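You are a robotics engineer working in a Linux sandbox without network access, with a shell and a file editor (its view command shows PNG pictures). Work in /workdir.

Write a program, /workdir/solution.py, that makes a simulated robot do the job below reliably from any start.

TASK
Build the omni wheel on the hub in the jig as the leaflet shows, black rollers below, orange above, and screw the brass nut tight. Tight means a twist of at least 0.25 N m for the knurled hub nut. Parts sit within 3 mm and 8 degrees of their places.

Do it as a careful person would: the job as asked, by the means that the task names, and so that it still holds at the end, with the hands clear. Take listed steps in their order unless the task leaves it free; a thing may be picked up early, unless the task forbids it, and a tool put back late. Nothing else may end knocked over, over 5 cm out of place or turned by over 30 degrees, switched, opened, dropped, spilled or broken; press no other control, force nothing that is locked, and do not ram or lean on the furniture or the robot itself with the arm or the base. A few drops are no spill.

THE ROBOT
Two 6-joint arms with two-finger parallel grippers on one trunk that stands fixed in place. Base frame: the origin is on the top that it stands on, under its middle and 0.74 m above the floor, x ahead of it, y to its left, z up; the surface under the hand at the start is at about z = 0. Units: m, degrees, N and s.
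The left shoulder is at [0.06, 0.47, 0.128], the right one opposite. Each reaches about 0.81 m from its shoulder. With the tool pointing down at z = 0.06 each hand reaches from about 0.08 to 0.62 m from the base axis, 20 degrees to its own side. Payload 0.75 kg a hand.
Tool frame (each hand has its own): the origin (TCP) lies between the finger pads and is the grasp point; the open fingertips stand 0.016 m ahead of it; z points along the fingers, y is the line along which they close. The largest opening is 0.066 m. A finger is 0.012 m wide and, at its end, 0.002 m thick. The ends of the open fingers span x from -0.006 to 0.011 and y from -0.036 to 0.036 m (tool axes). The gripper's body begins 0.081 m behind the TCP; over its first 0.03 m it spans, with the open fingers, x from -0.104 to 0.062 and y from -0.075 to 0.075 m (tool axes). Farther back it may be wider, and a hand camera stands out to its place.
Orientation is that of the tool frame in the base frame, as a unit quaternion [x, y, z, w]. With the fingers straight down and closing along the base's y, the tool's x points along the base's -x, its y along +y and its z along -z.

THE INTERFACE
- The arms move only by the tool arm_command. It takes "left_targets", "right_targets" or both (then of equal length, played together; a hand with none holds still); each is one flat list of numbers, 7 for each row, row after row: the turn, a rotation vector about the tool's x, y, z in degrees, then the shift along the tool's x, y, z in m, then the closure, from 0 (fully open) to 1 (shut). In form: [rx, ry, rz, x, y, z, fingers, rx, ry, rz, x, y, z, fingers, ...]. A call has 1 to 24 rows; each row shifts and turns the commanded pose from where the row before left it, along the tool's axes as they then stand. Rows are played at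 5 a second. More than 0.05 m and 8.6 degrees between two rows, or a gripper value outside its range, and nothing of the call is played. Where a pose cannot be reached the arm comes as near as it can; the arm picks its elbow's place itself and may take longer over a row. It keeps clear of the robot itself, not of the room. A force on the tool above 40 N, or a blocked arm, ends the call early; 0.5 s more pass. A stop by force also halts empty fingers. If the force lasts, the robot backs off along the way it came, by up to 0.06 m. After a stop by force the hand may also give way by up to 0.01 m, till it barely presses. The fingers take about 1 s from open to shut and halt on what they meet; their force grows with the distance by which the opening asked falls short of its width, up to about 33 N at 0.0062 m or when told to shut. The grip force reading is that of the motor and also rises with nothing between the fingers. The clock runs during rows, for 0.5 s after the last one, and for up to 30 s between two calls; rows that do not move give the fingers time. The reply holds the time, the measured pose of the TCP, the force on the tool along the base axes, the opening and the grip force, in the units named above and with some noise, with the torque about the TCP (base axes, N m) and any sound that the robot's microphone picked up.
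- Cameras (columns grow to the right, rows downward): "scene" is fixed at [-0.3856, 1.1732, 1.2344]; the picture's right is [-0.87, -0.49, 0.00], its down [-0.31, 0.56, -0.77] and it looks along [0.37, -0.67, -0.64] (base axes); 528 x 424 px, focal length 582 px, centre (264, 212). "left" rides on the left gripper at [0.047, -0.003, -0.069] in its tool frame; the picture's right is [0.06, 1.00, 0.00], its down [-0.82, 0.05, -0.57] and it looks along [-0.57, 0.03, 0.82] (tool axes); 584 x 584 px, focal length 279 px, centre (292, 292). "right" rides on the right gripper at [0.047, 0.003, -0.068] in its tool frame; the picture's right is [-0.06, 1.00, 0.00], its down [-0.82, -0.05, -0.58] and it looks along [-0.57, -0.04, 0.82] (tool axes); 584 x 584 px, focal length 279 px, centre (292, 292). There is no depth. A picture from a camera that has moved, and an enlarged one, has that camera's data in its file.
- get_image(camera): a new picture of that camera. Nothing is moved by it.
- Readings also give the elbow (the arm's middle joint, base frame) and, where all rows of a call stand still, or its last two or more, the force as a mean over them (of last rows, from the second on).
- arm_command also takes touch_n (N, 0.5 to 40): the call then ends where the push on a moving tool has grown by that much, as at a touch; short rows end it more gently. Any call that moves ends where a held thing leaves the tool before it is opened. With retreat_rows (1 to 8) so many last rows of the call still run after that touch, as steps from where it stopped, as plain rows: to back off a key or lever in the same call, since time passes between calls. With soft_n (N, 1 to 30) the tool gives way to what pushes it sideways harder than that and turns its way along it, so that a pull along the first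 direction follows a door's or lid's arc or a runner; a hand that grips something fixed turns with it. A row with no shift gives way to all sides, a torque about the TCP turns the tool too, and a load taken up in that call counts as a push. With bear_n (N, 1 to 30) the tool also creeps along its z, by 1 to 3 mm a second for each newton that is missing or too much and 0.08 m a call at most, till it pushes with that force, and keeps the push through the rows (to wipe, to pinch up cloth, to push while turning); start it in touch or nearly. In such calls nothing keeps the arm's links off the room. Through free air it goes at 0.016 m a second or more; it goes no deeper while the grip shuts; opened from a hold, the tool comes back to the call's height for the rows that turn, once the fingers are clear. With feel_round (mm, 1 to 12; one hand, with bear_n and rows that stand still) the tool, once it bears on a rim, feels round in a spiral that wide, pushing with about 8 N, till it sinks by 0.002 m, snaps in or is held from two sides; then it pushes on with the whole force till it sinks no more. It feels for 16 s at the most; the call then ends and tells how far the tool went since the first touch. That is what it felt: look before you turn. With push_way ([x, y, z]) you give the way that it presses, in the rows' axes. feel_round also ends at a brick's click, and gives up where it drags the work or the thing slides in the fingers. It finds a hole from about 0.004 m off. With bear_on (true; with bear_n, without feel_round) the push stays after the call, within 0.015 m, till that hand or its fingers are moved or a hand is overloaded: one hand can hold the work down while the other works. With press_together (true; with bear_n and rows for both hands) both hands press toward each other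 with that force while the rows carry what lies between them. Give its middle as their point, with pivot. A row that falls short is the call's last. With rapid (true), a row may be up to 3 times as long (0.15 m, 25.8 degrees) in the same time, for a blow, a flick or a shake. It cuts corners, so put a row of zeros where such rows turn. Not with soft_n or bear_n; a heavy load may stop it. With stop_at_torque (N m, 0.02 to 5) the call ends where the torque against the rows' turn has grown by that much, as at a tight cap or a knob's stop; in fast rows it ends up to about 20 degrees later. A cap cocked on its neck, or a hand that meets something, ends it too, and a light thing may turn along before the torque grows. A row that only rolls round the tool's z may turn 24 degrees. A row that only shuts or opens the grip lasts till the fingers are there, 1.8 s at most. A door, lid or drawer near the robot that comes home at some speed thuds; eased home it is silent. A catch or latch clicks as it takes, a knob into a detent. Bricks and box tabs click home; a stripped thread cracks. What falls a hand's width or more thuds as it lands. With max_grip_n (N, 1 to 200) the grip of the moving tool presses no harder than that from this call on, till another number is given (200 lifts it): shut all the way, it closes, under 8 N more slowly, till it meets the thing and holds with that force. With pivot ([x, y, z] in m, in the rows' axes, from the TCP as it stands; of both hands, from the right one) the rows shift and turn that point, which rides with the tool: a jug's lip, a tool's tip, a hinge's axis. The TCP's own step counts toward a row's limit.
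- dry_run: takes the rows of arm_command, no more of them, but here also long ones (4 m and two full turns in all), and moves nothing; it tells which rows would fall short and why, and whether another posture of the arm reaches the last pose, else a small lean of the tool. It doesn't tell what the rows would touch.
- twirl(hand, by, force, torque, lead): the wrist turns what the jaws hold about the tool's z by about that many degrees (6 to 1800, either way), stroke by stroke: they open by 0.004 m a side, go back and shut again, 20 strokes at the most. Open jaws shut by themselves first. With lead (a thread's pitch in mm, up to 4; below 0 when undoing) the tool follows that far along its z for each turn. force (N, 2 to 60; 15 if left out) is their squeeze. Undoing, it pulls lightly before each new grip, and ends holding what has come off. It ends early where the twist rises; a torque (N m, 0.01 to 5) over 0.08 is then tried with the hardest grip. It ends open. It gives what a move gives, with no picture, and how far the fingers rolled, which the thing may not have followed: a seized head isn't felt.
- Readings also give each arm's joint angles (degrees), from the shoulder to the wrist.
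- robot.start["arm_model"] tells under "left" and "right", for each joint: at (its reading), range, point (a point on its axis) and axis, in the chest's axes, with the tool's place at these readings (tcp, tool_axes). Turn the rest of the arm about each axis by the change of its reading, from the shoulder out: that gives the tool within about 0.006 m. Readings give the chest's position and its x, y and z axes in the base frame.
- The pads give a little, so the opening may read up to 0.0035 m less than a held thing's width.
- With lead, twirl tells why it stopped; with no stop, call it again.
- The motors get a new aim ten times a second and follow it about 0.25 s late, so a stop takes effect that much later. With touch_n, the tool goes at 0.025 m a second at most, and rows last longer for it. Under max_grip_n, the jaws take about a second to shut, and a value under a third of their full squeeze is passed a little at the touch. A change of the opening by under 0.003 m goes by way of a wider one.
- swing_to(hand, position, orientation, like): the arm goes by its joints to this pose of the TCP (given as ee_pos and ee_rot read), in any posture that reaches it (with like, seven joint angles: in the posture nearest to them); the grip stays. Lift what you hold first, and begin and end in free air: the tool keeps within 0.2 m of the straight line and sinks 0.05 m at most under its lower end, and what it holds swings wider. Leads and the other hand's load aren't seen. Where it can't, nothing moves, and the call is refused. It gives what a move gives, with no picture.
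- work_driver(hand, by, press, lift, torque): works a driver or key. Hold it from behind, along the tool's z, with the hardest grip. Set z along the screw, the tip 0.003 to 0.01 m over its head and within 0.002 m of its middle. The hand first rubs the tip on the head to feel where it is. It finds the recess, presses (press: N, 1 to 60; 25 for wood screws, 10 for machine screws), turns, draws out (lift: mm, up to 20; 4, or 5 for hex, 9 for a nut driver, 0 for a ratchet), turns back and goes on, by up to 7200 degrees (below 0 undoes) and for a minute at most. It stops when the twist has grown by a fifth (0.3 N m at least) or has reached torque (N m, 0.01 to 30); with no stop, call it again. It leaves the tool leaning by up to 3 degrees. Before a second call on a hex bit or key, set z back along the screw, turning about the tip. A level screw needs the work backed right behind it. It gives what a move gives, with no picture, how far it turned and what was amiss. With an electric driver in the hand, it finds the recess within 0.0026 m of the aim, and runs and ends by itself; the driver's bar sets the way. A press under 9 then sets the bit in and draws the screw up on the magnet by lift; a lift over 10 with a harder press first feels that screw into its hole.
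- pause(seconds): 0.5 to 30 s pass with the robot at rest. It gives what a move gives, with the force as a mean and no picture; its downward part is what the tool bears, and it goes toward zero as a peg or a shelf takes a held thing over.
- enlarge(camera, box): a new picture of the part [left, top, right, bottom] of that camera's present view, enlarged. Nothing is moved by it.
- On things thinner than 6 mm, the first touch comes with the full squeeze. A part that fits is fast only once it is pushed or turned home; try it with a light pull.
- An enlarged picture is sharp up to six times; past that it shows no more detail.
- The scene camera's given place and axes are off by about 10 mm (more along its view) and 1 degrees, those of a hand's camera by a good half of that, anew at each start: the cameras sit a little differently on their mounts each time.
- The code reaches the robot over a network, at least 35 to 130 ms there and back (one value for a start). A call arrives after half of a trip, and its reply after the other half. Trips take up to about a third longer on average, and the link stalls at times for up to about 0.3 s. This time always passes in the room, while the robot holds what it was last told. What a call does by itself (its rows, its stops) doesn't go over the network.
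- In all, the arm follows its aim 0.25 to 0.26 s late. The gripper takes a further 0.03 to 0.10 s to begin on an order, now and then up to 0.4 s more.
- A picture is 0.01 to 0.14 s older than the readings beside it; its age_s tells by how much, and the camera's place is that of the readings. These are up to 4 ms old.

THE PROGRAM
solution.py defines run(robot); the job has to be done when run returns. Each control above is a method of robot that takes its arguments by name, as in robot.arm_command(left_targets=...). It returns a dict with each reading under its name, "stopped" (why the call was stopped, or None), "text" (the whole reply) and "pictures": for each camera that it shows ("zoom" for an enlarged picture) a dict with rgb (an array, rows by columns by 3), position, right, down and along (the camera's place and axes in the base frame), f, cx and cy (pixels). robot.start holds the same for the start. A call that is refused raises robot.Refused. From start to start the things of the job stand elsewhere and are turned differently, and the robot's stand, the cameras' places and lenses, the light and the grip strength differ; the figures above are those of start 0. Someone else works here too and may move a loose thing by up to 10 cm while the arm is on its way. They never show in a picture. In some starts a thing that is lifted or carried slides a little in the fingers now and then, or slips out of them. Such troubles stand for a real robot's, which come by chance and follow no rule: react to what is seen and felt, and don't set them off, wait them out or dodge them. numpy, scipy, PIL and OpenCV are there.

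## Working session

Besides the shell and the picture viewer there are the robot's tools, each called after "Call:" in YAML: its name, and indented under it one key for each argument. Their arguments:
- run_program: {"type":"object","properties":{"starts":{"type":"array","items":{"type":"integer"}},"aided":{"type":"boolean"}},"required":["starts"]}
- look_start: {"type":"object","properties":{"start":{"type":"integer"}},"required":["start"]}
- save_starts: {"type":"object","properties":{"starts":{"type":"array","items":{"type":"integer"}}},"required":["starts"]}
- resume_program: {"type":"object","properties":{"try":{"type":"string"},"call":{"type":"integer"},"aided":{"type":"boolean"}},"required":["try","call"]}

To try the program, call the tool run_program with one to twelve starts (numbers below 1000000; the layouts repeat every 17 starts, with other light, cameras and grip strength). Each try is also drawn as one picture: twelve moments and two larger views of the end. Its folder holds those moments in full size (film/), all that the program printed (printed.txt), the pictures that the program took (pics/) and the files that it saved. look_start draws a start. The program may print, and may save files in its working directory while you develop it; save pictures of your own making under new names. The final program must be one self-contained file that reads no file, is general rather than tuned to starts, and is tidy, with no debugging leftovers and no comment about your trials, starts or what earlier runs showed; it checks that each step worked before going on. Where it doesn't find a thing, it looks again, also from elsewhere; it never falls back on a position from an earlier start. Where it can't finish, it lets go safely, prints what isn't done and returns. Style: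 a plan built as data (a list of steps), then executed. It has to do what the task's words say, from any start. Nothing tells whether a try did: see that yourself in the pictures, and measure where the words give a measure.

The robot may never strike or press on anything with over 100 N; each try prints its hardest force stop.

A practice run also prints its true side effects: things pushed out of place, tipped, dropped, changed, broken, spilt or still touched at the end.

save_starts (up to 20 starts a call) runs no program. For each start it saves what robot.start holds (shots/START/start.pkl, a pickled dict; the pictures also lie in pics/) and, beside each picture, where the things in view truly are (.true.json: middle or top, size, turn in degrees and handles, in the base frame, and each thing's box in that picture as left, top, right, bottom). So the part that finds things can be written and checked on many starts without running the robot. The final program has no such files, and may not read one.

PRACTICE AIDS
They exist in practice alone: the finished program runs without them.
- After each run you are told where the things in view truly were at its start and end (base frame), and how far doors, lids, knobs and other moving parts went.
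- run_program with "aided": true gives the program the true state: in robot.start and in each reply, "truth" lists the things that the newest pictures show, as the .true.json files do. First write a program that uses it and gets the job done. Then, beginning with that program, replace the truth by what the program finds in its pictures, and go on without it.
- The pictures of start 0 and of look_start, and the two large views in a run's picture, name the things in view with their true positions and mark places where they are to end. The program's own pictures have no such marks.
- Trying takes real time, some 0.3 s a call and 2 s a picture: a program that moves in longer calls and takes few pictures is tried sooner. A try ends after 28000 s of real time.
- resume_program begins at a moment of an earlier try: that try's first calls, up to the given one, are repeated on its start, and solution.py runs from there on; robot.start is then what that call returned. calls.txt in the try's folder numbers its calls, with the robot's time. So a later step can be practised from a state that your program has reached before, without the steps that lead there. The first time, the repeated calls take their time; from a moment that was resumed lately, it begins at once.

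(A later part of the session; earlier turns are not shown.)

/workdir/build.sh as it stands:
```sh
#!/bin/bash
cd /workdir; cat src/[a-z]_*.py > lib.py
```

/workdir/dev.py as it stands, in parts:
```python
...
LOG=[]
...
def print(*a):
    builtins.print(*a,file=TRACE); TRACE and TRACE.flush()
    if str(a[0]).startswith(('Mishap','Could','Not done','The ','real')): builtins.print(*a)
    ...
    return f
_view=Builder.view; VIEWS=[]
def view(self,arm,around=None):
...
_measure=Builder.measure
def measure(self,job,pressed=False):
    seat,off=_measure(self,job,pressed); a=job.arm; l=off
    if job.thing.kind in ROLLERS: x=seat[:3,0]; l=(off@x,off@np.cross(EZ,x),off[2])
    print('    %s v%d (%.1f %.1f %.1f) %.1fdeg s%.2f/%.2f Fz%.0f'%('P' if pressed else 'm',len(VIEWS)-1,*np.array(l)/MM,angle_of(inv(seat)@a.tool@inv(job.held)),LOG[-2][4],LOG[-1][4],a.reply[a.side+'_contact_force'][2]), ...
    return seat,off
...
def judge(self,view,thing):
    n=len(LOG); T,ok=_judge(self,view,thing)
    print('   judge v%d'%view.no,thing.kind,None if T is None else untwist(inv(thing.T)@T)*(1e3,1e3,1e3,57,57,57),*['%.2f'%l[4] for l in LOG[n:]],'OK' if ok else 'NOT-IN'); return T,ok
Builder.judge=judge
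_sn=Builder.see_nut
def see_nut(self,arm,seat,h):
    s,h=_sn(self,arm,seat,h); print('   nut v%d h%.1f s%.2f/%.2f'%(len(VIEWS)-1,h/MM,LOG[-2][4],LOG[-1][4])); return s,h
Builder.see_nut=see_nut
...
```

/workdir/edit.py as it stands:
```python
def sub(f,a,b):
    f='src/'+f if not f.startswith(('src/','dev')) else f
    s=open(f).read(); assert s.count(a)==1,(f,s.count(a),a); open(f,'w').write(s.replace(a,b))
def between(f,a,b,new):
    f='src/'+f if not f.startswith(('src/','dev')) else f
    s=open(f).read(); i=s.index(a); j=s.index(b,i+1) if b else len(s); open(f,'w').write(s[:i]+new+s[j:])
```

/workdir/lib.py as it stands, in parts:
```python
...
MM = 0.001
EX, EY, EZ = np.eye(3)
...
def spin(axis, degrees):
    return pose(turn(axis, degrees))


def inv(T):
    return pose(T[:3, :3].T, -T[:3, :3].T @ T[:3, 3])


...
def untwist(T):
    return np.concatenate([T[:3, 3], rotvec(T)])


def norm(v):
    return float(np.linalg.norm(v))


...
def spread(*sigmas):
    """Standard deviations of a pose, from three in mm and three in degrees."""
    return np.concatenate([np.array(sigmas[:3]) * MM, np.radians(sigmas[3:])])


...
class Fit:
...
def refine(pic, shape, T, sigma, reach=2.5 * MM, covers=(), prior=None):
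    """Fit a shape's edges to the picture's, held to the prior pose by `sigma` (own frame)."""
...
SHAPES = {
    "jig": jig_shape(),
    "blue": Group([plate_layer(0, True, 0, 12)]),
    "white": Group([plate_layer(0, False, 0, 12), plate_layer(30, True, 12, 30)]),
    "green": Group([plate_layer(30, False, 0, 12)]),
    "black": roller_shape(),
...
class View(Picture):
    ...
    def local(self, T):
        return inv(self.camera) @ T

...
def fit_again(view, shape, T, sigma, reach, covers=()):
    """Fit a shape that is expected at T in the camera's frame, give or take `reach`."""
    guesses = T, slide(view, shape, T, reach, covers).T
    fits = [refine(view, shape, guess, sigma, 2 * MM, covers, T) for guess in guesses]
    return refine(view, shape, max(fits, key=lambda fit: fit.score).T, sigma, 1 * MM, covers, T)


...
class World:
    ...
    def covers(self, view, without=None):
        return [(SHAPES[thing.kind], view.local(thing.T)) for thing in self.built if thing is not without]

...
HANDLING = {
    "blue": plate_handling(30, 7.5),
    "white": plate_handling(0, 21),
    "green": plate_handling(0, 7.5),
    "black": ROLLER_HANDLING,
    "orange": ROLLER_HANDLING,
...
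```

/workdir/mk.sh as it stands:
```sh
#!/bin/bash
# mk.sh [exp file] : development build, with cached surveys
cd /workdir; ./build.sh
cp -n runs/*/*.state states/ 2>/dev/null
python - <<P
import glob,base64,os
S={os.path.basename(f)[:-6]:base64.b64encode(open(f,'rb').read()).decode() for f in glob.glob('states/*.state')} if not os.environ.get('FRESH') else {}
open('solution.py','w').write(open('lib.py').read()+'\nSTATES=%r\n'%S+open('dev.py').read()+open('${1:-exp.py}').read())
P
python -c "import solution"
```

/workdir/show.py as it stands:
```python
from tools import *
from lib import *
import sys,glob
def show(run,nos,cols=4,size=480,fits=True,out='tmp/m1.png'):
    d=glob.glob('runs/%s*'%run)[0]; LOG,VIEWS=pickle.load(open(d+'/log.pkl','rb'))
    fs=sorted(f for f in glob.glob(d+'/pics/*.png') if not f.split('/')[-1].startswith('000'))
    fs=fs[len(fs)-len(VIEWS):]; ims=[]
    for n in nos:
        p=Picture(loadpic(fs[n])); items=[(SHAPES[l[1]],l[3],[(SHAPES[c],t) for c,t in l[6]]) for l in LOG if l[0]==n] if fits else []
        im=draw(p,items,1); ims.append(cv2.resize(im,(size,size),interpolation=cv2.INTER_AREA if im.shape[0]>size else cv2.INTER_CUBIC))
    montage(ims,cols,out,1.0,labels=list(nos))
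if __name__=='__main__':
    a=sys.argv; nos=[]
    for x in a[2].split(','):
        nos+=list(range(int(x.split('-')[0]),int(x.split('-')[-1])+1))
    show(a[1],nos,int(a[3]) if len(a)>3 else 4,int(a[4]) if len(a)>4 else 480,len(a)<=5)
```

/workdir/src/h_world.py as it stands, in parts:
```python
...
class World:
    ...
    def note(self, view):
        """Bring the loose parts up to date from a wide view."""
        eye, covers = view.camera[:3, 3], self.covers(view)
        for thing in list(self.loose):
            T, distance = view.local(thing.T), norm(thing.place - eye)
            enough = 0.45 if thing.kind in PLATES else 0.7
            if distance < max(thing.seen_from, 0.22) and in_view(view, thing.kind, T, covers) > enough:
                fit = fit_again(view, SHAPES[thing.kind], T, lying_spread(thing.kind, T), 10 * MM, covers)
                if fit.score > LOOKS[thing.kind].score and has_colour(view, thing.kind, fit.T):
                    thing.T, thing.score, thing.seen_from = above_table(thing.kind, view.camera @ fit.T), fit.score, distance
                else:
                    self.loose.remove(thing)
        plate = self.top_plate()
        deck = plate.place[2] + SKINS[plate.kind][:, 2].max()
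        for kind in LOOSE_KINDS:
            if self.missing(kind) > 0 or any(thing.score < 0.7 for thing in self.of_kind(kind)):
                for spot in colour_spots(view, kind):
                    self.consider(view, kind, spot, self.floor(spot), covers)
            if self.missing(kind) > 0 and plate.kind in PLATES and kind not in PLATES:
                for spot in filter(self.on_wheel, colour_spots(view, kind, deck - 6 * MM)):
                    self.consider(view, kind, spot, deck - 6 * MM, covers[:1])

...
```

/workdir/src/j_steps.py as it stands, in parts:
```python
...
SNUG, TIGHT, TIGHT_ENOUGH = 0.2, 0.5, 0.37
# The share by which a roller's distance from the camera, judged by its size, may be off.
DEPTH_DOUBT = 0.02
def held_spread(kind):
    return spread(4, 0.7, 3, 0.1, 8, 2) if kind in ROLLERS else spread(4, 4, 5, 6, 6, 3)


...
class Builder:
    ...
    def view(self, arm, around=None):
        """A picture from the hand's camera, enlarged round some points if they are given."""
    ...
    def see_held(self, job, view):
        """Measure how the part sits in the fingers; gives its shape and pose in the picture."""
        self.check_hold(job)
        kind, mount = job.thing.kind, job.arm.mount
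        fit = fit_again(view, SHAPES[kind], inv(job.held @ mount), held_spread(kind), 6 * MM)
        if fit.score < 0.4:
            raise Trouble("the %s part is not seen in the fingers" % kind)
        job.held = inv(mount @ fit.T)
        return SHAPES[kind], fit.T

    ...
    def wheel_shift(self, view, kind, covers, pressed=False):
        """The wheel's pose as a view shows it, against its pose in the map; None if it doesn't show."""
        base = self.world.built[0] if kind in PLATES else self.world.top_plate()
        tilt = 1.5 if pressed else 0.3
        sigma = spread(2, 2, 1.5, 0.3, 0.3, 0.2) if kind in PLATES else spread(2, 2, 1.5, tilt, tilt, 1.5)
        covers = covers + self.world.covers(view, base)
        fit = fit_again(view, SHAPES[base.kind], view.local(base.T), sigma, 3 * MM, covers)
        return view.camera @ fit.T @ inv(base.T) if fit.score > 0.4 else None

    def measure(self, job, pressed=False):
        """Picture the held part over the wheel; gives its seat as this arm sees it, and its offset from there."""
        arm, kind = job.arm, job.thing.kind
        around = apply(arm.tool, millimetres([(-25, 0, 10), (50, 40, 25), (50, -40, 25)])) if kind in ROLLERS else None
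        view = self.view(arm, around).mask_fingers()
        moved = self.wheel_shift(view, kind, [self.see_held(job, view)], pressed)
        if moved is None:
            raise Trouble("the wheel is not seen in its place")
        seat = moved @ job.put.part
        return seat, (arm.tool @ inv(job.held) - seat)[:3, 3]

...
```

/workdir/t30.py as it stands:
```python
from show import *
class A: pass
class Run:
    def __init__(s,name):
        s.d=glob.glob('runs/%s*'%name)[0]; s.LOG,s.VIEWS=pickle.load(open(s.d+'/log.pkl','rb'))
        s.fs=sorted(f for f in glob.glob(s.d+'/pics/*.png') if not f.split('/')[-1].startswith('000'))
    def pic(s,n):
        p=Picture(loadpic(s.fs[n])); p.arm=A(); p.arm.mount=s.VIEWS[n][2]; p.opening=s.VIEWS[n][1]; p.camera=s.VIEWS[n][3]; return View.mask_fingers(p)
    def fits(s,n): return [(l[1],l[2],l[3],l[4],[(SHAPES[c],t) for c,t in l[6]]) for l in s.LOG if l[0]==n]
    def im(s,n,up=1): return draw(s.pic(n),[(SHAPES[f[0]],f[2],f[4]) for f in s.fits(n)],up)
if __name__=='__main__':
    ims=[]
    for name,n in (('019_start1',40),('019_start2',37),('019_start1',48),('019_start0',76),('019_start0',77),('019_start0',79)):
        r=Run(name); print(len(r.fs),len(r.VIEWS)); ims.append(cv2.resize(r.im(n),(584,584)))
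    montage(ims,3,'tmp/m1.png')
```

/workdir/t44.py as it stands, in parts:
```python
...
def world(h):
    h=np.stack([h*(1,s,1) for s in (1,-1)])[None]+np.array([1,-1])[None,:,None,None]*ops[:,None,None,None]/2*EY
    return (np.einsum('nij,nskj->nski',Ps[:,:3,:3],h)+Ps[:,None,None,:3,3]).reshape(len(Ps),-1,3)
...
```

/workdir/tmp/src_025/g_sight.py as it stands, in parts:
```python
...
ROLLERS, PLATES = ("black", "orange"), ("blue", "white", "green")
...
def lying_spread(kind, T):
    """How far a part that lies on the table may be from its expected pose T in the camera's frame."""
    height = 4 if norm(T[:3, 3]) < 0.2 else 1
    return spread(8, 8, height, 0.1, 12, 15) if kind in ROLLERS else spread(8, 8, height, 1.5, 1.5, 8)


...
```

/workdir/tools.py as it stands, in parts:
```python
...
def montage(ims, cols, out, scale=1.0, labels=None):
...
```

View /workdir/tmp/m1.png

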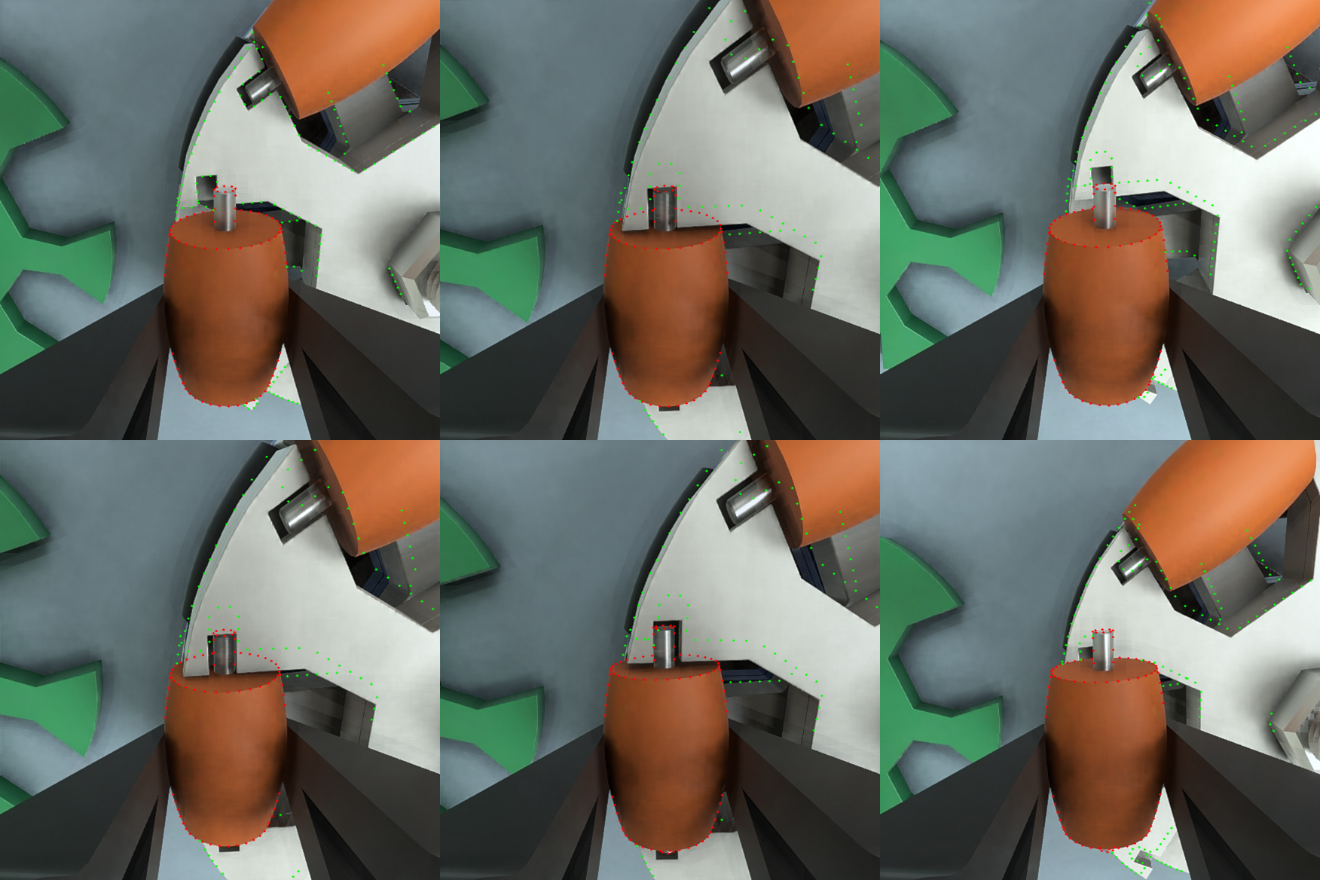

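```bash
cd /workdir; export OMP_NUM_THREADS=1 OPENBLAS_NUM_THREADS=1; cat > t48.py <<'E'
from t30 import *
np.set_printoptions(precision=1,suppress=True,linewidth=200)
for name in ['025_start18','025_start21','025_start24','025_start25','022_start0','022_start2','022_start5','022_start6']:
    r=Run(name); allm=[]
    for k,l in enumerate(r.LOG):
        n,kind,T,F,s,cnt,cov=l
        if n<0 or kind not in('jig','blue','white','green') or not cov or k==0 or r.LOG[k-1][0]!=n or r.LOG[k-1][1]==kind: continue
        cam=r.VIEWS[n][3]
        if norm((cam@T)[:2,3]-r.hub)>0.01 if hasattr(r,'hub') else False: continue
        if not hasattr(r,'hub'):
            if kind!='jig': continue
            r.hub=(cam@T)[:2,3]
        d=((cam@F)-(cam@T))[:3,3]*1000
        if s>0.66: allm.append(norm(d)); continue
        p=r.pic(n); cov=[(SHAPES[c],t) for c,t in cov]
        sig=spread(4,4,2,0.3,0.3,0.2) if kind=='jig' else spread(4,4,2,0.6,0.6,1.5)
        f=fit_again(p,SHAPES[kind],T,sig,9*MM,cov)
        print(name,n,kind,'%.2f n%d'%(s,cnt),d,'-> %.2f'%f.score,((cam@f.T)-(cam@T))[:3,3]*1000)
    print(name,'good',len(allm),np.percentile(allm,[50,90,100]))
E
python t48.py
```

```text
025_start18 31 jig 0.50 n119 [ 0.8 -0.9 -1. ] -> 0.77 [ 1.9 -2.8  0.1]
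025_start18 33 jig 0.47 n133 [ 0.1  0.1 -0.8] -> 0.75 [ 1.4 -2.3 -0.6]
025_start18 62 jig 0.52 n129 [ 0.7 -0.1  0. ] -> 0.84 [ 1.9  1.8 -0.4]
025_start18 82 white 0.35 n80 [ 0.8 -0.5  0. ] -> 0.80 [ 2.   0.7 -0.4]
025_start18 85 white 0.36 n131 [ 1.  -0.3 -0.3] -> 0.79 [ 1.5  1.1 -0.8]
025_start18 89 white 0.36 n83 [ 0.4 -0.4  0.2] -> 0.78 [ 1.8  0.9 -0.4]
025_start18 93 white 0.36 n82 [1.  0.6 0.1] -> 0.85 [ 1.8  1.6 -0.1]
025_start18 97 white 0.34 n104 [-0.7 -0.1  1.2] -> 0.44 [ 1.9  0.5 -1.2]
025_start18 100 white 0.35 n117 [ 1.6  1.  -0.3] -> 0.80 [ 1.8  1.5 -0.8]
025_start18 104 white 0.29 n98 [ 0.8  0.7 -0. ] -> 0.83 [ 1.4  0.9 -0.4]
025_start18 108 white 0.43 n95 [ 2.   1.4 -0.3] -> 0.31 [ 1.2  0.9 -0.4]
025_start18 113 white 0.47 n89 [ 0.8  1.9 -0.1] -> 0.84 [ 2.8  1.3 -1. ]
025_start18 115 white 0.47 n87 [0.4 1.6 0.6] -> 0.84 [ 2.6  0.5 -0.3]
025_start18 121 white 0.47 n81 [ 0.4  2.  -0.5] -> 0.79 [ 3.9  1.8 -0.1]
025_start18 good 79 [2.5 2.9 4.3]
025_start21 90 jig 0.50 n142 [0.6 1.7 0.4] -> 0.77 [2.4 2.  1.1]
025_start21 94 jig 0.42 n158 [0.7 2.  1. ] -> 0.64 [2.6 2.  0.5]
025_start21 good 50 [2.8 3.3 3.9]
025_start24 60 jig 0.65 n126 [ 0.8  0.9 -2.8] -> 0.64 [ 0.9  0.9 -2.9]
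025_start24 61 jig 0.60 n167 [ 0.3  0.9 -2.8] -> 0.60 [ 0.3  1.  -3. ]
025_start24 good 50 [2.2 3.  3.3]
025_start25 26 jig 0.51 n181 [ 1.2 -0.2  0.6] -> 0.71 [ 2.  -2.1 -0.6]
025_start25 good 78 [2.1 3.  3.8]
022_start0 17 blue 0.65 n66 [ 0.2 -0.5 -1. ] -> 0.62 [ 0.1 -1.6 -1.5]
022_start0 good 76 [1.5 2.3 3. ]
022_start2 1 jig 0.63 n283 [ 1.6 -2.2 -1.4] -> 0.63 [ 1.6 -2.2 -1.5]
022_start2 5 jig 0.61 n183 [ 1.5 -1.7 -1.2] -> 0.61 [ 1.6 -1.8 -1.3]
022_start2 good 72 [1.6 2.5 3.2]
022_start5 29 jig 0.63 n228 [ 1.9 -1.4  0.6] -> 0.63 [ 2.  -1.4  0.7]
022_start5 59 jig 0.62 n129 [ 1.1 -1.2 -0.1] -> 0.62 [ 1.1 -1.2 -0.1]
022_start5 61 jig 0.65 n193 [ 0.6 -1.2 -0.2] -> 0.64 [ 0.6 -1.2 -0.3]
022_start5 92 jig 0.65 n181 [ 0.9 -1.3  0.2] -> 0.65 [ 0.9 -1.3  0.2]
022_start5 96 green 0.29 n223 [-0.9  0.4 -0.1] -> 0.31 [-0.6 -3.5 -2.5]
022_start5 99 green 0.28 n222 [-0.6  0.2 -0.9] -> 0.28 [-0.4 -3.5 -2.3]
022_start5 102 green 0.28 n226 [-1.   0.4 -0.1] -> 0.29 [-1.   0.4 -0.2]
022_start5 107 green 0.29 n242 [-0.4 -3.2 -2.2] -> 0.31 [-0.5 -3.3 -2.2]
022_start5 110 green 0.28 n225 [-0.8  0.4 -0.2] -> 0.31 [-0.4 -3.5 -2.3]
022_start5 113 green 0.28 n224 [-0.8  0.3 -0.3] -> 0.26 [-0.4 -3.7 -1.3]
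022_start5 118 green 0.29 n223 [-1.   0.1  0.1] -> 0.30 [-0.4 -0.7 -4.1]
022_start5 121 green 0.29 n220 [-1.   0.5  0.1] -> 0.29 [-0.3 -0.3 -4.5]
022_start5 124 green 0.28 n230 [-0.9  0.5 -0.4] -> 0.30 [-0.2 -0.2 -4.6]
022_start5 129 green 0.28 n224 [-1.   0.4 -0.2] -> 0.30 [-0.4 -3.3 -2.4]
022_start5 132 green 0.28 n224 [-0.9  0.2 -0.6] -> 0.28 [-0.9  0.2 -0.6]
022_start5 135 green 0.28 n225 [-1.1  0.6 -0.1] -> 0.30 [-0.3 -0.2 -4.6]
022_start5 140 green 0.28 n226 [-0.9  0.2 -0.2] -> 0.28 [-1.   0.2 -0.2]
022_start5 143 green 0.29 n223 [-1.   0.2 -0.1] -> 0.30 [-0.3 -0.6 -4.3]
022_start5 146 green 0.28 n228 [-0.7  0.4 -0.3] -> 0.29 [-0.7  0.4 -0.4]
022_start5 151 green 0.28 n230 [-1.   0.4 -0.3] -> 0.29 [-0.6 -3.5 -2.4]
022_start5 154 green 0.29 n224 [-1.1  0.3 -0. ] -> 0.30 [-1.1  0.3 -0.1]
022_start5 157 green 0.29 n246 [-0.5 -3.4 -2.6] -> 0.27 [-0.4 -3.9 -2.5]
022_start5 good 58 [1.9 2.3 2.5]
022_start6 28 jig 0.47 n164 [ 0.8 -0.5  1.1] -> 0.74 [ 1.3 -2.   0.5]
022_start6 32 jig 0.55 n104 [ 0.4  0.1 -0.2] -> 0.56 [ 0.5  0.1 -0.3]
022_start6 good 74 [1.3 3.1 3.4]
```

```bash
cd /workdir; export OMP_NUM_THREADS=1 OPENBLAS_NUM_THREADS=1; cat > t48.py <<'E'
from t30 import *
import time
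np.set_printoptions(precision=1,suppress=True,linewidth=200)
tot=0
for name in ['025_start18','025_start21','025_start24','025_start25','022_start0','022_start2','022_start6']:
    r=Run(name); allm=[]
    for k,l in enumerate(r.LOG):
        n,kind,T,F,s,cnt,cov=l
        if n<20 or kind not in('jig','blue','white','green') or not cov or k==0 or r.LOG[k-1][0]!=n or r.LOG[k-1][1]==kind: continue
        cam=r.VIEWS[n][3]
        if norm((cam@T)[:2,3]-r.hub)>0.01 if hasattr(r,'hub') else False: continue
        if not hasattr(r,'hub'):
            if kind!='jig': continue
            r.hub=(cam@T)[:2,3]
        if s>0.8: continue
        p=r.pic(n); cov=[(SHAPES[c],t) for c,t in cov]
        sig=spread(3,3,1.5,0.3,0.3,0.2) if kind=='jig' else spread(3,3,1.5,0.8,0.8,1.5)
        t=time.time()
        fs=[fit_again(p,SHAPES[kind],T@spin(EZ,yaw*np.degrees(sig[5])),sig,reach*MM,cov) for yaw,reach in ((0,5),(0,9),(1.7,4),(-1.7,4))]
        tot+=1; best=max(fs,key=lambda f:f.score)
        if best.score>fs[0].score+0.04 or best.score<0.6: print(name,n,kind,'%.2f n%d ->'%(s,cnt),*['%.2f'%f.score for f in fs],untwist(inv(T)@best.T)*(1e3,1e3,1e3,57,57,57),'%.1fs'%(time.time()-t))
print(tot)
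E
python t48.py
```

```text
025_start18 31 jig 0.50 n119 -> 0.51 0.77 0.50 0.50 [-2.8 -1.9  0.1 -0.1  0.2 -0. ] 0.6s
025_start18 50 blue 0.67 n71 -> 0.64 0.64 0.73 0.63 [ 2.3  1.4 -1.2 -0.3  0.7  0.2] 0.8s
025_start18 89 white 0.36 n83 -> 0.36 0.78 0.83 0.31 [ 0.8  1.9 -0.3  0.3  0.5  4.3] 1.9s
025_start18 100 white 0.35 n117 -> 0.37 0.80 0.80 0.28 [ 0.8  2.1 -0.8 -0.2  0.1  4.2] 2.3s
025_start18 104 white 0.29 n98 -> 0.29 0.84 0.86 0.28 [ 0.8  1.6 -0.7  0.3  0.2  4.8] 2.1s
025_start18 107 white 0.76 n120 -> 0.52 0.79 0.79 0.31 [ 1.1  1.9 -1.1  0.  -0.1  4.5] 2.3s
025_start18 108 white 0.43 n95 -> 0.43 0.31 0.84 0.27 [ 0.7  1.9 -0.6  0.3  0.4  4.8] 2.1s
025_start18 113 white 0.47 n89 -> 0.47 0.84 0.86 0.40 [ 1.7  2.5 -0.9 -0.2  0.4  3.6] 1.7s
025_start18 115 white 0.47 n87 -> 0.46 0.84 0.85 0.33 [ 2.   1.7 -0.2  0.   0.2  3.4] 1.5s
025_start18 120 white 0.74 n79 -> 0.72 0.72 0.80 0.37 [ 1.4  2.7 -0.3 -0.2  0.4  2.4] 1.4s
025_start18 121 white 0.47 n81 -> 0.79 0.79 0.86 0.44 [ 1.8  3.5 -0.5 -0.4  0.5  2.3] 1.4s
025_start24 28 jig 0.77 n116 -> 0.77 0.77 0.83 0.83 [-0.7  0.2 -3.2 -0.   0.1 -0.3] 0.7s
025_start24 48 blue 0.72 n78 -> 0.74 0.74 0.78 0.72 [ 0.5  0.1 -2.5  0.3 -0.5  1.1] 0.8s
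025_start24 53 blue 0.77 n69 -> 0.57 0.59 0.54 0.52 [-0.5 -0.3 -2.2  0.5 -0.3  0.7] 1.0s
025_start25 26 jig 0.51 n181 -> 0.51 0.71 0.51 0.51 [-2.1 -2.  -0.6  0.1  0.2 -0.1] 0.9s
025_start25 35 blue 0.73 n63 -> 0.64 0.64 0.59 0.75 [-0.4  1.2 -2.3  0.7  0.1 -2.8] 0.6s
025_start25 41 blue 0.74 n60 -> 0.71 0.71 0.78 0.68 [-2.  -0.9 -1.2 -0.   0.2  1.4] 0.7s
025_start25 89 white 0.77 n96 -> 0.77 0.77 0.88 0.68 [ 1.   1.9  2.3 -0.   0.6  2. ] 1.5s
022_start2 65 white 0.76 n89 -> 0.73 0.73 0.65 0.82 [ 1.6  0.4 -0.7 -1.  -0.2  0.4] 2.2s
022_start6 32 jig 0.55 n104 -> 0.56 0.56 0.55 0.57 [ 0.2 -0.4 -0.3 -0.2  0.  -0.3] 0.7s
150
```

```bash
cd /workdir; export OMP_NUM_THREADS=1 OPENBLAS_NUM_THREADS=1; python - <<'E'
from edit import *
sub('src/j_steps.py','''        covers = covers + self.world.covers(view, base)
        fit = fit_again(view, SHAPES[base.kind], view.local(base.T), sigma, 3 * MM, covers)
        return view.camera @ fit.T @ inv(base.T) if fit.score > 0.4 else None
''','''        covers, best = covers + self.world.covers(view, base), Fit(base.T)
        for yaw, reach in WHEEL_GUESSES[:3 if base.kind == "jig" else None]:
            fit = fit_again(view, SHAPES[base.kind], view.local(base.T @ spin(EZ, yaw)), sigma, reach * MM, covers)
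            best = fit if fit.score > best.score else best
            if best.score > 0.77:
                break
        return view.camera @ best.T @ inv(base.T) if best.score > 0.4 else None
''')
sub('src/j_steps.py','''# The share by''','''# Where to seek the wheel in a picture: a turn within the plates' play on the hub, and how far round (mm).
WHEEL_GUESSES = ((0, 3), (0, 6), (0, 9), (2.5, 4), (-2.5, 4), (5, 4), (-5, 4))
# The share by''')
sub('dev.py','''    seat,off=_measure(self,job,pressed); a=job.arm; l=off''','''    n=len(LOG); seat,off=_measure(self,job,pressed); a=job.arm; l=off''')
sub('dev.py','''LOG[-2][4],LOG[-1][4],a.reply''','''LOG[n][4],max(x[4] for x in LOG[n+1:]),a.reply''')
sub('dev.py','''*['%.2f'%l[4] for l in LOG[n:]]''','''*['%.2f'%l[4] for l in LOG[n:n+2]],'%.2f'%max(l[4] for l in LOG[n+2:])''')
sub('dev.py','''    s,h=_sn(self,arm,seat,h); print('   nut v%d h%.1f s%.2f/%.2f'%(len(VIEWS)-1,h/MM,LOG[-2][4],LOG[-1][4]))''','''    n=len(LOG); s,h=_sn(self,arm,seat,h); print('   nut v%d h%.1f s%.2f/%.2f'%(len(VIEWS)-1,h/MM,LOG[n][4],max(x[4] for x in LOG[n+1:])))''')
E
./build.sh; cat > t48.py <<'E'
from t30 import *
r=Run('025_start21'); ims=[]
for n in (58,59,60,69,70,74,75,79):
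    print(n,[(f[0],round(f[3],2)) for f in r.fits(n)],[l[5] for l in r.LOG if l[0]==n]); ims.append(cv2.resize(r.im(n),(380,380)))
montage(ims,4,'tmp/m1.png')
E
python t48.py; grep -A6 "from \[544.3" runs/025_start21/trace.txt | cut -c1-150
```

```text
58 [('black', 0.65), ('black', 0.78)] [90, 99]
59 [('black', 0.38)] [67]
60 [('black', 0.65)] [81]
69 [('black', 0.41)] [94]
70 [] []
74 [('black', 0.38)] [98]
75 [] []
79 [('black', 0.76)] [98]
SEAT black left cost 22 from [544.3 338.6  12.3] lean 2/24 v58 call 158 t347
  REFUSED swing_to it found no way there; nothing moved [72.77893882043675, 42.76587186708911, 0.0, 26.733949476693624, -24.314903358383447, 100.81626
Mishap: the black part is not seen in the fingers
  REFUSED swing_to it found no way there; nothing moved [12.551790090172931, 26.133984168497424, 0.0, 50.86726046377464, 5.60200557988938, 97.68900275
  search black v61-64 missing 0
SEAT black left cost 13 from [480.9 260.7  11.7] lean 16/17 v65 call 191 t423
    m v66 (-2.6 -0.3 28.6) 1.1deg s0.84/0.83 Fz4 [-3.7 -0.  -4.6  0.   0.6  0.1]
```

View /workdir/tmp/m1.png

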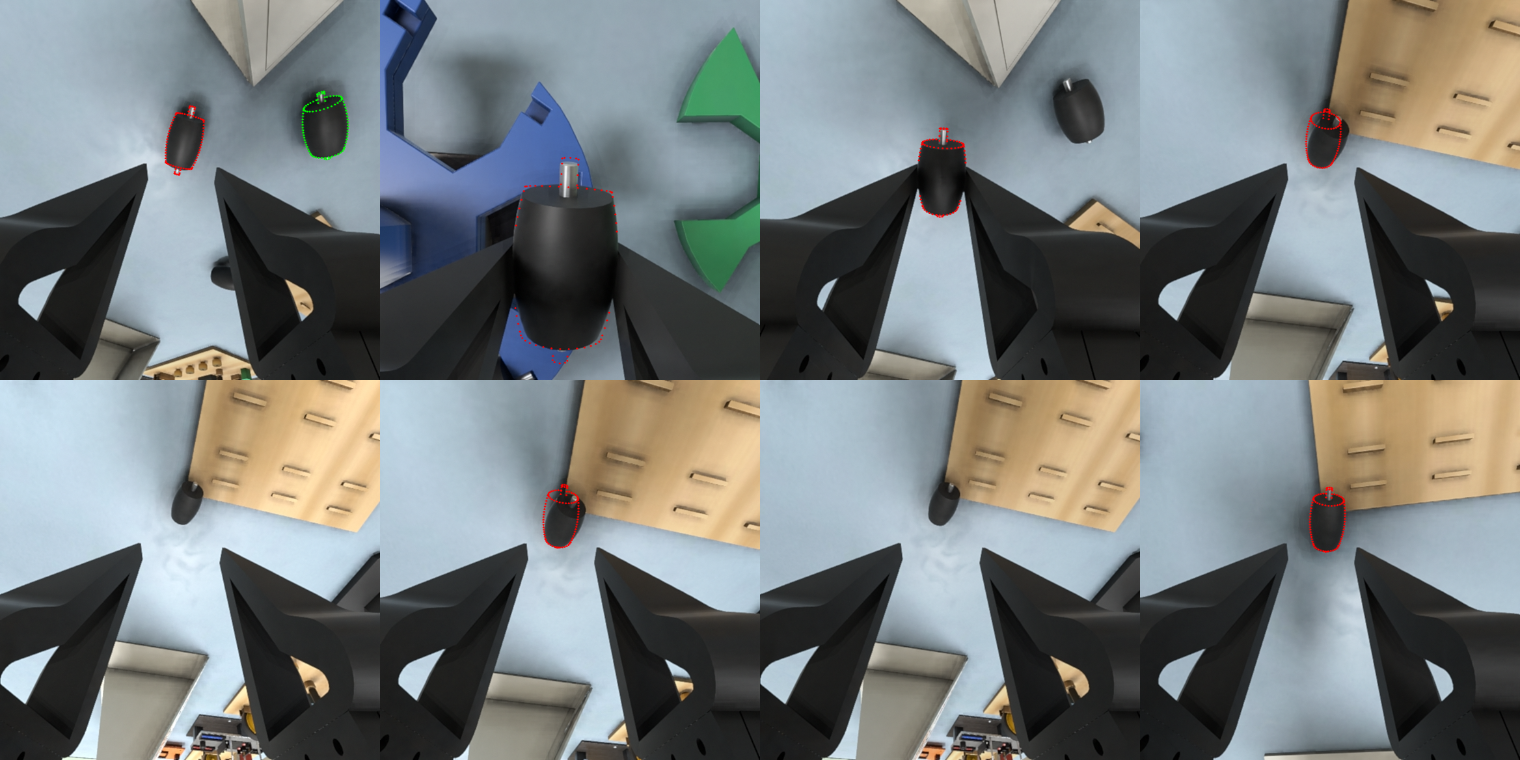

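```bash
cd /workdir; sed -n 138,240p src/g_sight.py
```

```text
def fit_at(view, kind, spot, rough=False, floor=0.0):
    """Fit a thing of a kind that lies near a spot on the table. `rough`: the arm isn't calibrated yet."""
    looks, shape = LOOKS[kind], SHAPES[kind]
    guesses = []
    for scale in (0.92, 1.0, 1.08) if rough else (1.0,):
        for yaw in np.arange(looks.turns) * looks.period / looks.turns:
            T = view.local(pose(turn(EZ, yaw), (*spot, floor + looks.rest)))
            guesses.append(slide(view, shape, pose(T[:3, :3], scale * T[:3, 3]), max(10 * MM, 0.5 * looks.radius)))
    guesses.sort(key=lambda guess: -guess.score)
    sigma = spread(20, 20, 20, 4, 4, 10) if rough else lying_spread(kind, guesses[0].T)
    fits = [refine(view, shape, guess.T, sigma, 3 * MM) for guess in guesses[:3 if looks.turns > 1 else 1]]
    return refine(view, shape, max(fits, key=lambda fit: fit.score).T, sigma, 1.5 * MM)


def fit_again(view, shape, T, sigma, reach, covers=()):
    """Fit a shape that is expected at T in the camera's frame, give or take `reach`."""
    guesses = T, slide(view, shape, T, reach, covers).T
    fits = [refine(view, shape, guess, sigma, 2 * MM, covers, T) for guess in guesses]
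    return refine(view, shape, max(fits, key=lambda fit: fit.score).T, sigma, 1 * MM, covers, T)


def in_view(view, kind, T, covers=()):
    """The share of a thing's edges that lies in the picture and clear of the fingers and the covers."""
    points = SHAPES[kind].edges(inv(T)[:3, 3])[0]
    seen = apply(T, points[::len(points) // 60 + 1])
    shown = view.shows(view.pixels(seen)) & (seen[:, 2] > 0.02)
    for cover, place in covers:
        shown &= ~cover.hides(apply(inv(place), seen), inv(place)[:3, 3])
    return float(shown.mean())


def detect(view, kind, rough=False):
    """The best fit of a plate or the jig in a view, or None."""
    fits = [fit_at(view, kind, spot, rough) for spot in colour_spots(view, kind)[:2]]
    fits = [fit for fit in fits if fit.score > LOOKS[kind].score and in_view(view, kind, fit.T) > 0.6]
    return max(fits, key=lambda fit: fit.score, default=None)


# ---------------------------------------------------------------- calibration

def fit_fingers(view, opening):
    """The tool's pose in the camera's frame, from the fingertips."""
    shape, prior, sigma = finger_edges(opening), inv(view.arm.stated_mount), spread(10, 10, 10, 0.7, 0.7, 0.7)
    guesses = [slide(view, shape, pose(prior[:3, :3], scale * prior[:3, 3]), 20 * MM)
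               for scale in np.arange(0.72, 1.3, 0.035)]
    guesses.sort(key=lambda guess: -guess.score)
    fits = [refine(view, shape, guess.T, sigma, 2 * MM, prior=prior) for guess in guesses[:4]]
    return refine(view, shape, max(fits, key=lambda fit: fit.score).T, sigma, 1 * MM, prior=prior)


def sight(views, kinds, rough=False):
    """All (view, kind, fit) sightings of some kinds."""
    sightings = [(view, kind, detect(view, kind, rough)) for view in views for kind in kinds]
    return [sighting for sighting in sightings if sighting[2]]


def turned_like(sighting, jig):
    """A sighting of the jig, given a half turn if that makes it agree with a pose of the jig."""
    view, kind, fit = sighting
    if (view.camera @ fit.T)[:3, 0] @ jig[:3, 0] < 0:
        flip = np.diag([-1, -1, 1, -1, -1, 1])
        fit = Fit(fit.T @ spin(EZ, 180), fit.score, fit.count, flip @ fit.info @ flip)
    return view, kind, fit


def upright(T, z=0.0):
    """A pose set level, at a height."""
    return pose(turn(EZ, heading(T[:3, 0])), (T[0, 3], T[1, 3], z))


def calibrate(arms, sightings, jig):
    """Joint offsets and camera mounts of the arms, and the jig's pose, from (view, kind, fit) sightings.

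    The fingers are fixed to the tool, the jig stands still, and plates lie flat on the table.
    """
    floors = [spread(0.2, 0.2, 0.5, 0.4, 0.4, 0.4) if kind == "fingers" else spread(0.3, 0.3, 0.5, 0.1, 0.1, 0.1) for _, kind, _ in sightings]
    parts = [[2, 3, 4] if kind in PLATES else list(range(6)) for _, kind, _ in sightings]
    weights = [np.linalg.cholesky(np.linalg.inv((np.linalg.inv(fit.info + np.eye(6)) + np.diag(floor**2))[np.ix_(part, part)])).T
               for (_, _, fit), part, floor in zip(sightings, parts, floors)]
    scales = np.concatenate([np.radians(np.full(6, 1.2)), spread(8, 8, 8, 0.6, 0.6, 0.6), millimetres([1, 1, 1])])

    def settle(values):
        for arm, own in zip(arms, values[3:].reshape(len(arms), -1) * scales):
            arm.offsets, arm.mount, arm.base = own[:6], arm.stated_mount @ twist(own[6:12]), own[12:]
        return jig @ pose(turn(EZ, values[2]), (values[0] * 0.01, values[1] * 0.01, 0))

    def misses(values):
        hub, out = settle(values), [values[3:]]
        for (view, kind, fit), part, weight in zip(sightings, parts, weights):
            seen = (view.arm.mount if kind == "fingers" else view.camera) @ fit.T
            expected = np.eye(4) if kind == "fingers" else hub if kind == "jig" else upright(seen)
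            out.append(weight @ untwist(inv(seen) @ expected)[part])
        return np.concatenate(out)

    values = np.zeros(3 + len(scales) * len(arms))
    for loss, scale in (("soft_l1", 3.0), ("cauchy", 2.5)):
        values = least_squares(misses, values, loss=loss, f_scale=scale, max_nfev=40).x
    return settle(values)
```

```bash
cd /workdir; export OMP_NUM_THREADS=1 OPENBLAS_NUM_THREADS=1; python - <<'E'
from edit import *
sub('src/g_sight.py','''    return refine(view, shape, max(fits, key=lambda fit: fit.score).T, sigma, 1.5 * MM)
''','''    fit = refine(view, shape, max(fits, key=lambda fit: fit.score).T, sigma, 1.5 * MM)
    return fit_lying(view, kind, fit.T, 3 * MM) if kind in ROLLERS and 0.4 < fit.score < 0.7 else fit
''')
sub('src/g_sight.py','''def in_view(''','''def best_fit(view, shape, guesses, sigma, covers=(), enough=0.7):
    """Fit a shape from one guess (pose, reach) after another, until it fits well enough."""
    best = None
    for T, reach in guesses:
        fit = fit_again(view, shape, T, sigma, reach, covers)
        best = fit if best is None or fit.score > best.score else best
        if best.score > enough:
            break
    return best


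def fit_lying(view, kind, T, reach, covers=()):
    """Fit a loose part that is expected at T. A roller may have one end up on something."""
    turns = [(0, 0), (0, 15), (0, -15), (20, 0), (-20, 0)][:None if kind in ROLLERS else 1]
    guesses = [(T @ spin(EZ, yaw) @ spin(EY, tilt), reach) for tilt, yaw in turns]
    return best_fit(view, SHAPES[kind], guesses, lying_spread(kind, T), covers)


def in_view(''')
sub('src/h_world.py','fit_again(view, SHAPES[thing.kind], T, lying_spread(thing.kind, T), 10 * MM, covers)','fit_lying(view, thing.kind, T, 10 * MM, covers)')
sub('src/j_steps.py','''        fit = fit_again(view, SHAPES[kind], inv(job.held @ mount), held_spread(kind), 6 * MM)
''','''        guesses = [(inv(job.held @ spin(EY, pitch) @ mount), 6 * MM) for pitch in (0, 8, -8, 18, -18)]
        fit = best_fit(view, SHAPES[kind], guesses, held_spread(kind), enough=0.62)
''')
between('src/j_steps.py','        covers, best = covers + self.world.covers(view, base)','    def measure','''        guesses = [(view.local(base.T @ spin(EZ, yaw)), reach * MM)
                   for yaw, reach in WHEEL_GUESSES if yaw == 0 or base.kind in PLATES]
        fit = best_fit(view, SHAPES[base.kind], guesses, sigma, covers + self.world.covers(view, base), enough=0.77)
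        return view.camera @ fit.T @ inv(base.T) if fit.score > 0.4 else None

''')
sub('dev.py','''LOG[n][4],max(x[4] for x in LOG[n+1:]),a.reply''','''*two(n),a.reply''')
sub('dev.py','''h/MM,LOG[n][4],max(x[4] for x in LOG[n+1:])''','''h/MM,*two(n)''')
sub('dev.py','''_view=Builder.view;''','''def two(n): return [max(x[4] for x in LOG[n:] if (x[1]==LOG[n][1])==same) for same in (True,False)]
_view=Builder.view;''')
E
./build.sh; cat > t48.py <<'E'
from t30 import *
np.set_printoptions(precision=1,suppress=True,linewidth=200)
r=Run('025_start21')
for n in (69,74,58):
    p=r.pic(n); T=r.fits(n)[0][1]; f=fit_lying(p,'black',T,10*MM); print(n,f.score,untwist(inv(T)@f.T)*(1e3,1e3,1e3,57,57,57))
n=59; p=r.pic(n); T=r.fits(n)[0][1]; mount=r.VIEWS[n][2]; held=inv(T)@inv(mount)
for pitch in (0,8,-8,18,-18):
    f=fit_again(p,SHAPES['black'],inv(held@spin(EY,pitch)@mount),held_spread('black'),6*MM); print(pitch,f.score,untwist(inv(T)@f.T)*(1e3,1e3,1e3,57,57,57))
# all held fits with low scores
for name in ['025_start18','025_start21','025_start24','025_start25','022_start0','022_start2','022_start6']:
    r=Run(name); S=[]
    for k,l in enumerate(r.LOG[:-1]):
        n,kind,T,F,s,cnt,cov=l
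        if n>20 and not cov and r.LOG[k+1][0]==n and r.LOG[k+1][6] and r.VIEWS[n][1]<HANDLING[kind].width+0.001:
            S.append(s)
            if s<0.68:
                p=r.pic(n); mount=r.VIEWS[n][2]; held=inv(T)@inv(mount)
                fs=[fit_again(p,SHAPES[kind],inv(held@spin(EY,a)@mount),held_spread(kind),6*MM) for a in (8,-8,18,-18)]
                print(name,n,kind,'%.2f'%s,*['%.2f'%f.score for f in fs],untwist(inv(F)@max(fs,key=lambda f:f.score).T)*(1e3,1e3,1e3,57,57,57))
E
python t48.py
```

```text
69 0.8602240812244418 [ -0.7   0.3  -0.2   2.5  19.  -16.6]
74 0.8754024377036691 [ -0.9  -1.4  -1.8   2.5  19.1 -16.9]
58 0.7979879749181579 [ -2.1  -0.2  -3.2  -1.8  22.1 -10.2]
0 0.38168418376168445 [-2.1 -0.  -0.7 -0.   0.6 -0.3]
8 0.4272894152567884 [-1.5 -0.  -0.6  0.1 -6.4 -0.9]
-8 0.8640733265533008 [-1.5  0.1 -1.7  0.  17.2  0.1]
18 0.45269512338370427 [-1.3  0.3 -0.2  0.  -9.  -0.1]
-18 0.8745580743674889 [-1.5  0.1 -1.7  0.  17.3  0.1]
025_start18 38 black 0.68 0.46 0.66 0.50 0.47 [-0.5 -0.1  0.8 -0.   0.9  0.1]
025_start18 50 black 0.67 0.53 0.65 0.55 0.50 [-0.6  0.1  0.9  0.1  1.  -0.1]
025_start18 78 orange 0.68 0.52 0.67 0.58 0.47 [-0.1  0.   0.1  0.   0.2 -0. ]
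025_start18 121 orange 0.66 0.65 0.65 0.47 0.58 [ 0.1  0.  -0.1  0.  -0.1 -0. ]
025_start18 134 nut 0.66 0.60 0.65 0.45 0.61 [-0.1 -0.   0.1  0.   0.3 -0.1]
025_start18 135 nut 0.65 0.61 0.65 0.46 0.41 [-0.1  0.   0.1  0.   0.3 -0.1]
025_start21 52 black 0.67 0.67 0.66 0.54 0.49 [ 0.1 -0.  -0.1 -0.1 -0.1  0. ]
025_start21 67 black 0.67 0.67 0.67 0.67 0.57 [-0.2  0.   0.2  0.   0.3 -0. ]
025_start21 81 black 0.64 0.63 0.64 0.43 0.50 [-0.8 -0.   0.7  0.2  0.7  0. ]
025_start24 69 orange 0.61 0.53 0.71 0.59 0.50 [ 0.  -0.1  1.  -0.   5.5  0.2]
025_start24 73 orange 0.61 0.61 0.68 0.49 0.59 [ 0.6 -0.   0.6 -0.1  7.1  0.3]
025_start24 74 orange 0.61 0.49 0.78 0.49 0.78 [ 0.2 -0.1  0.8 -0.1  6.6  0.4]
022_start0 26 black 0.61 0.61 0.60 0.41 0.49 [ 0.1  0.  -0.1 -0.  -0.1 -0. ]
022_start0 41 orange 0.64 0.64 0.64 0.41 0.59 [-0.1  0.   0.  -0.1  0.1 -0. ]
022_start0 58 orange 0.67 0.66 0.67 0.38 0.47 [-0.1  0.   0.   0.   0.1 -0. ]
022_start2 33 black 0.66 0.66 0.66 0.44 0.52 [ 0.2  0.  -0.2  0.  -0.2 -0. ]
022_start2 65 orange 0.59 0.60 0.60 0.34 0.55 [-0.4 -0.1  0.2 -0.   0.3  0.3]
022_start6 73 orange 0.66 0.49 0.66 0.49 0.50 [-0.1 -0.   0.1 -0.   0.1  0. ]
```

```bash
cd /workdir; sed -i 's/held_spread(kind), enough=0.62)/held_spread(kind))/' src/j_steps.py; ./mk.sh; ls -la solution.py
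```

```text
-rw-r--r-- 1 agent agent 720992 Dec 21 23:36 solution.py
```

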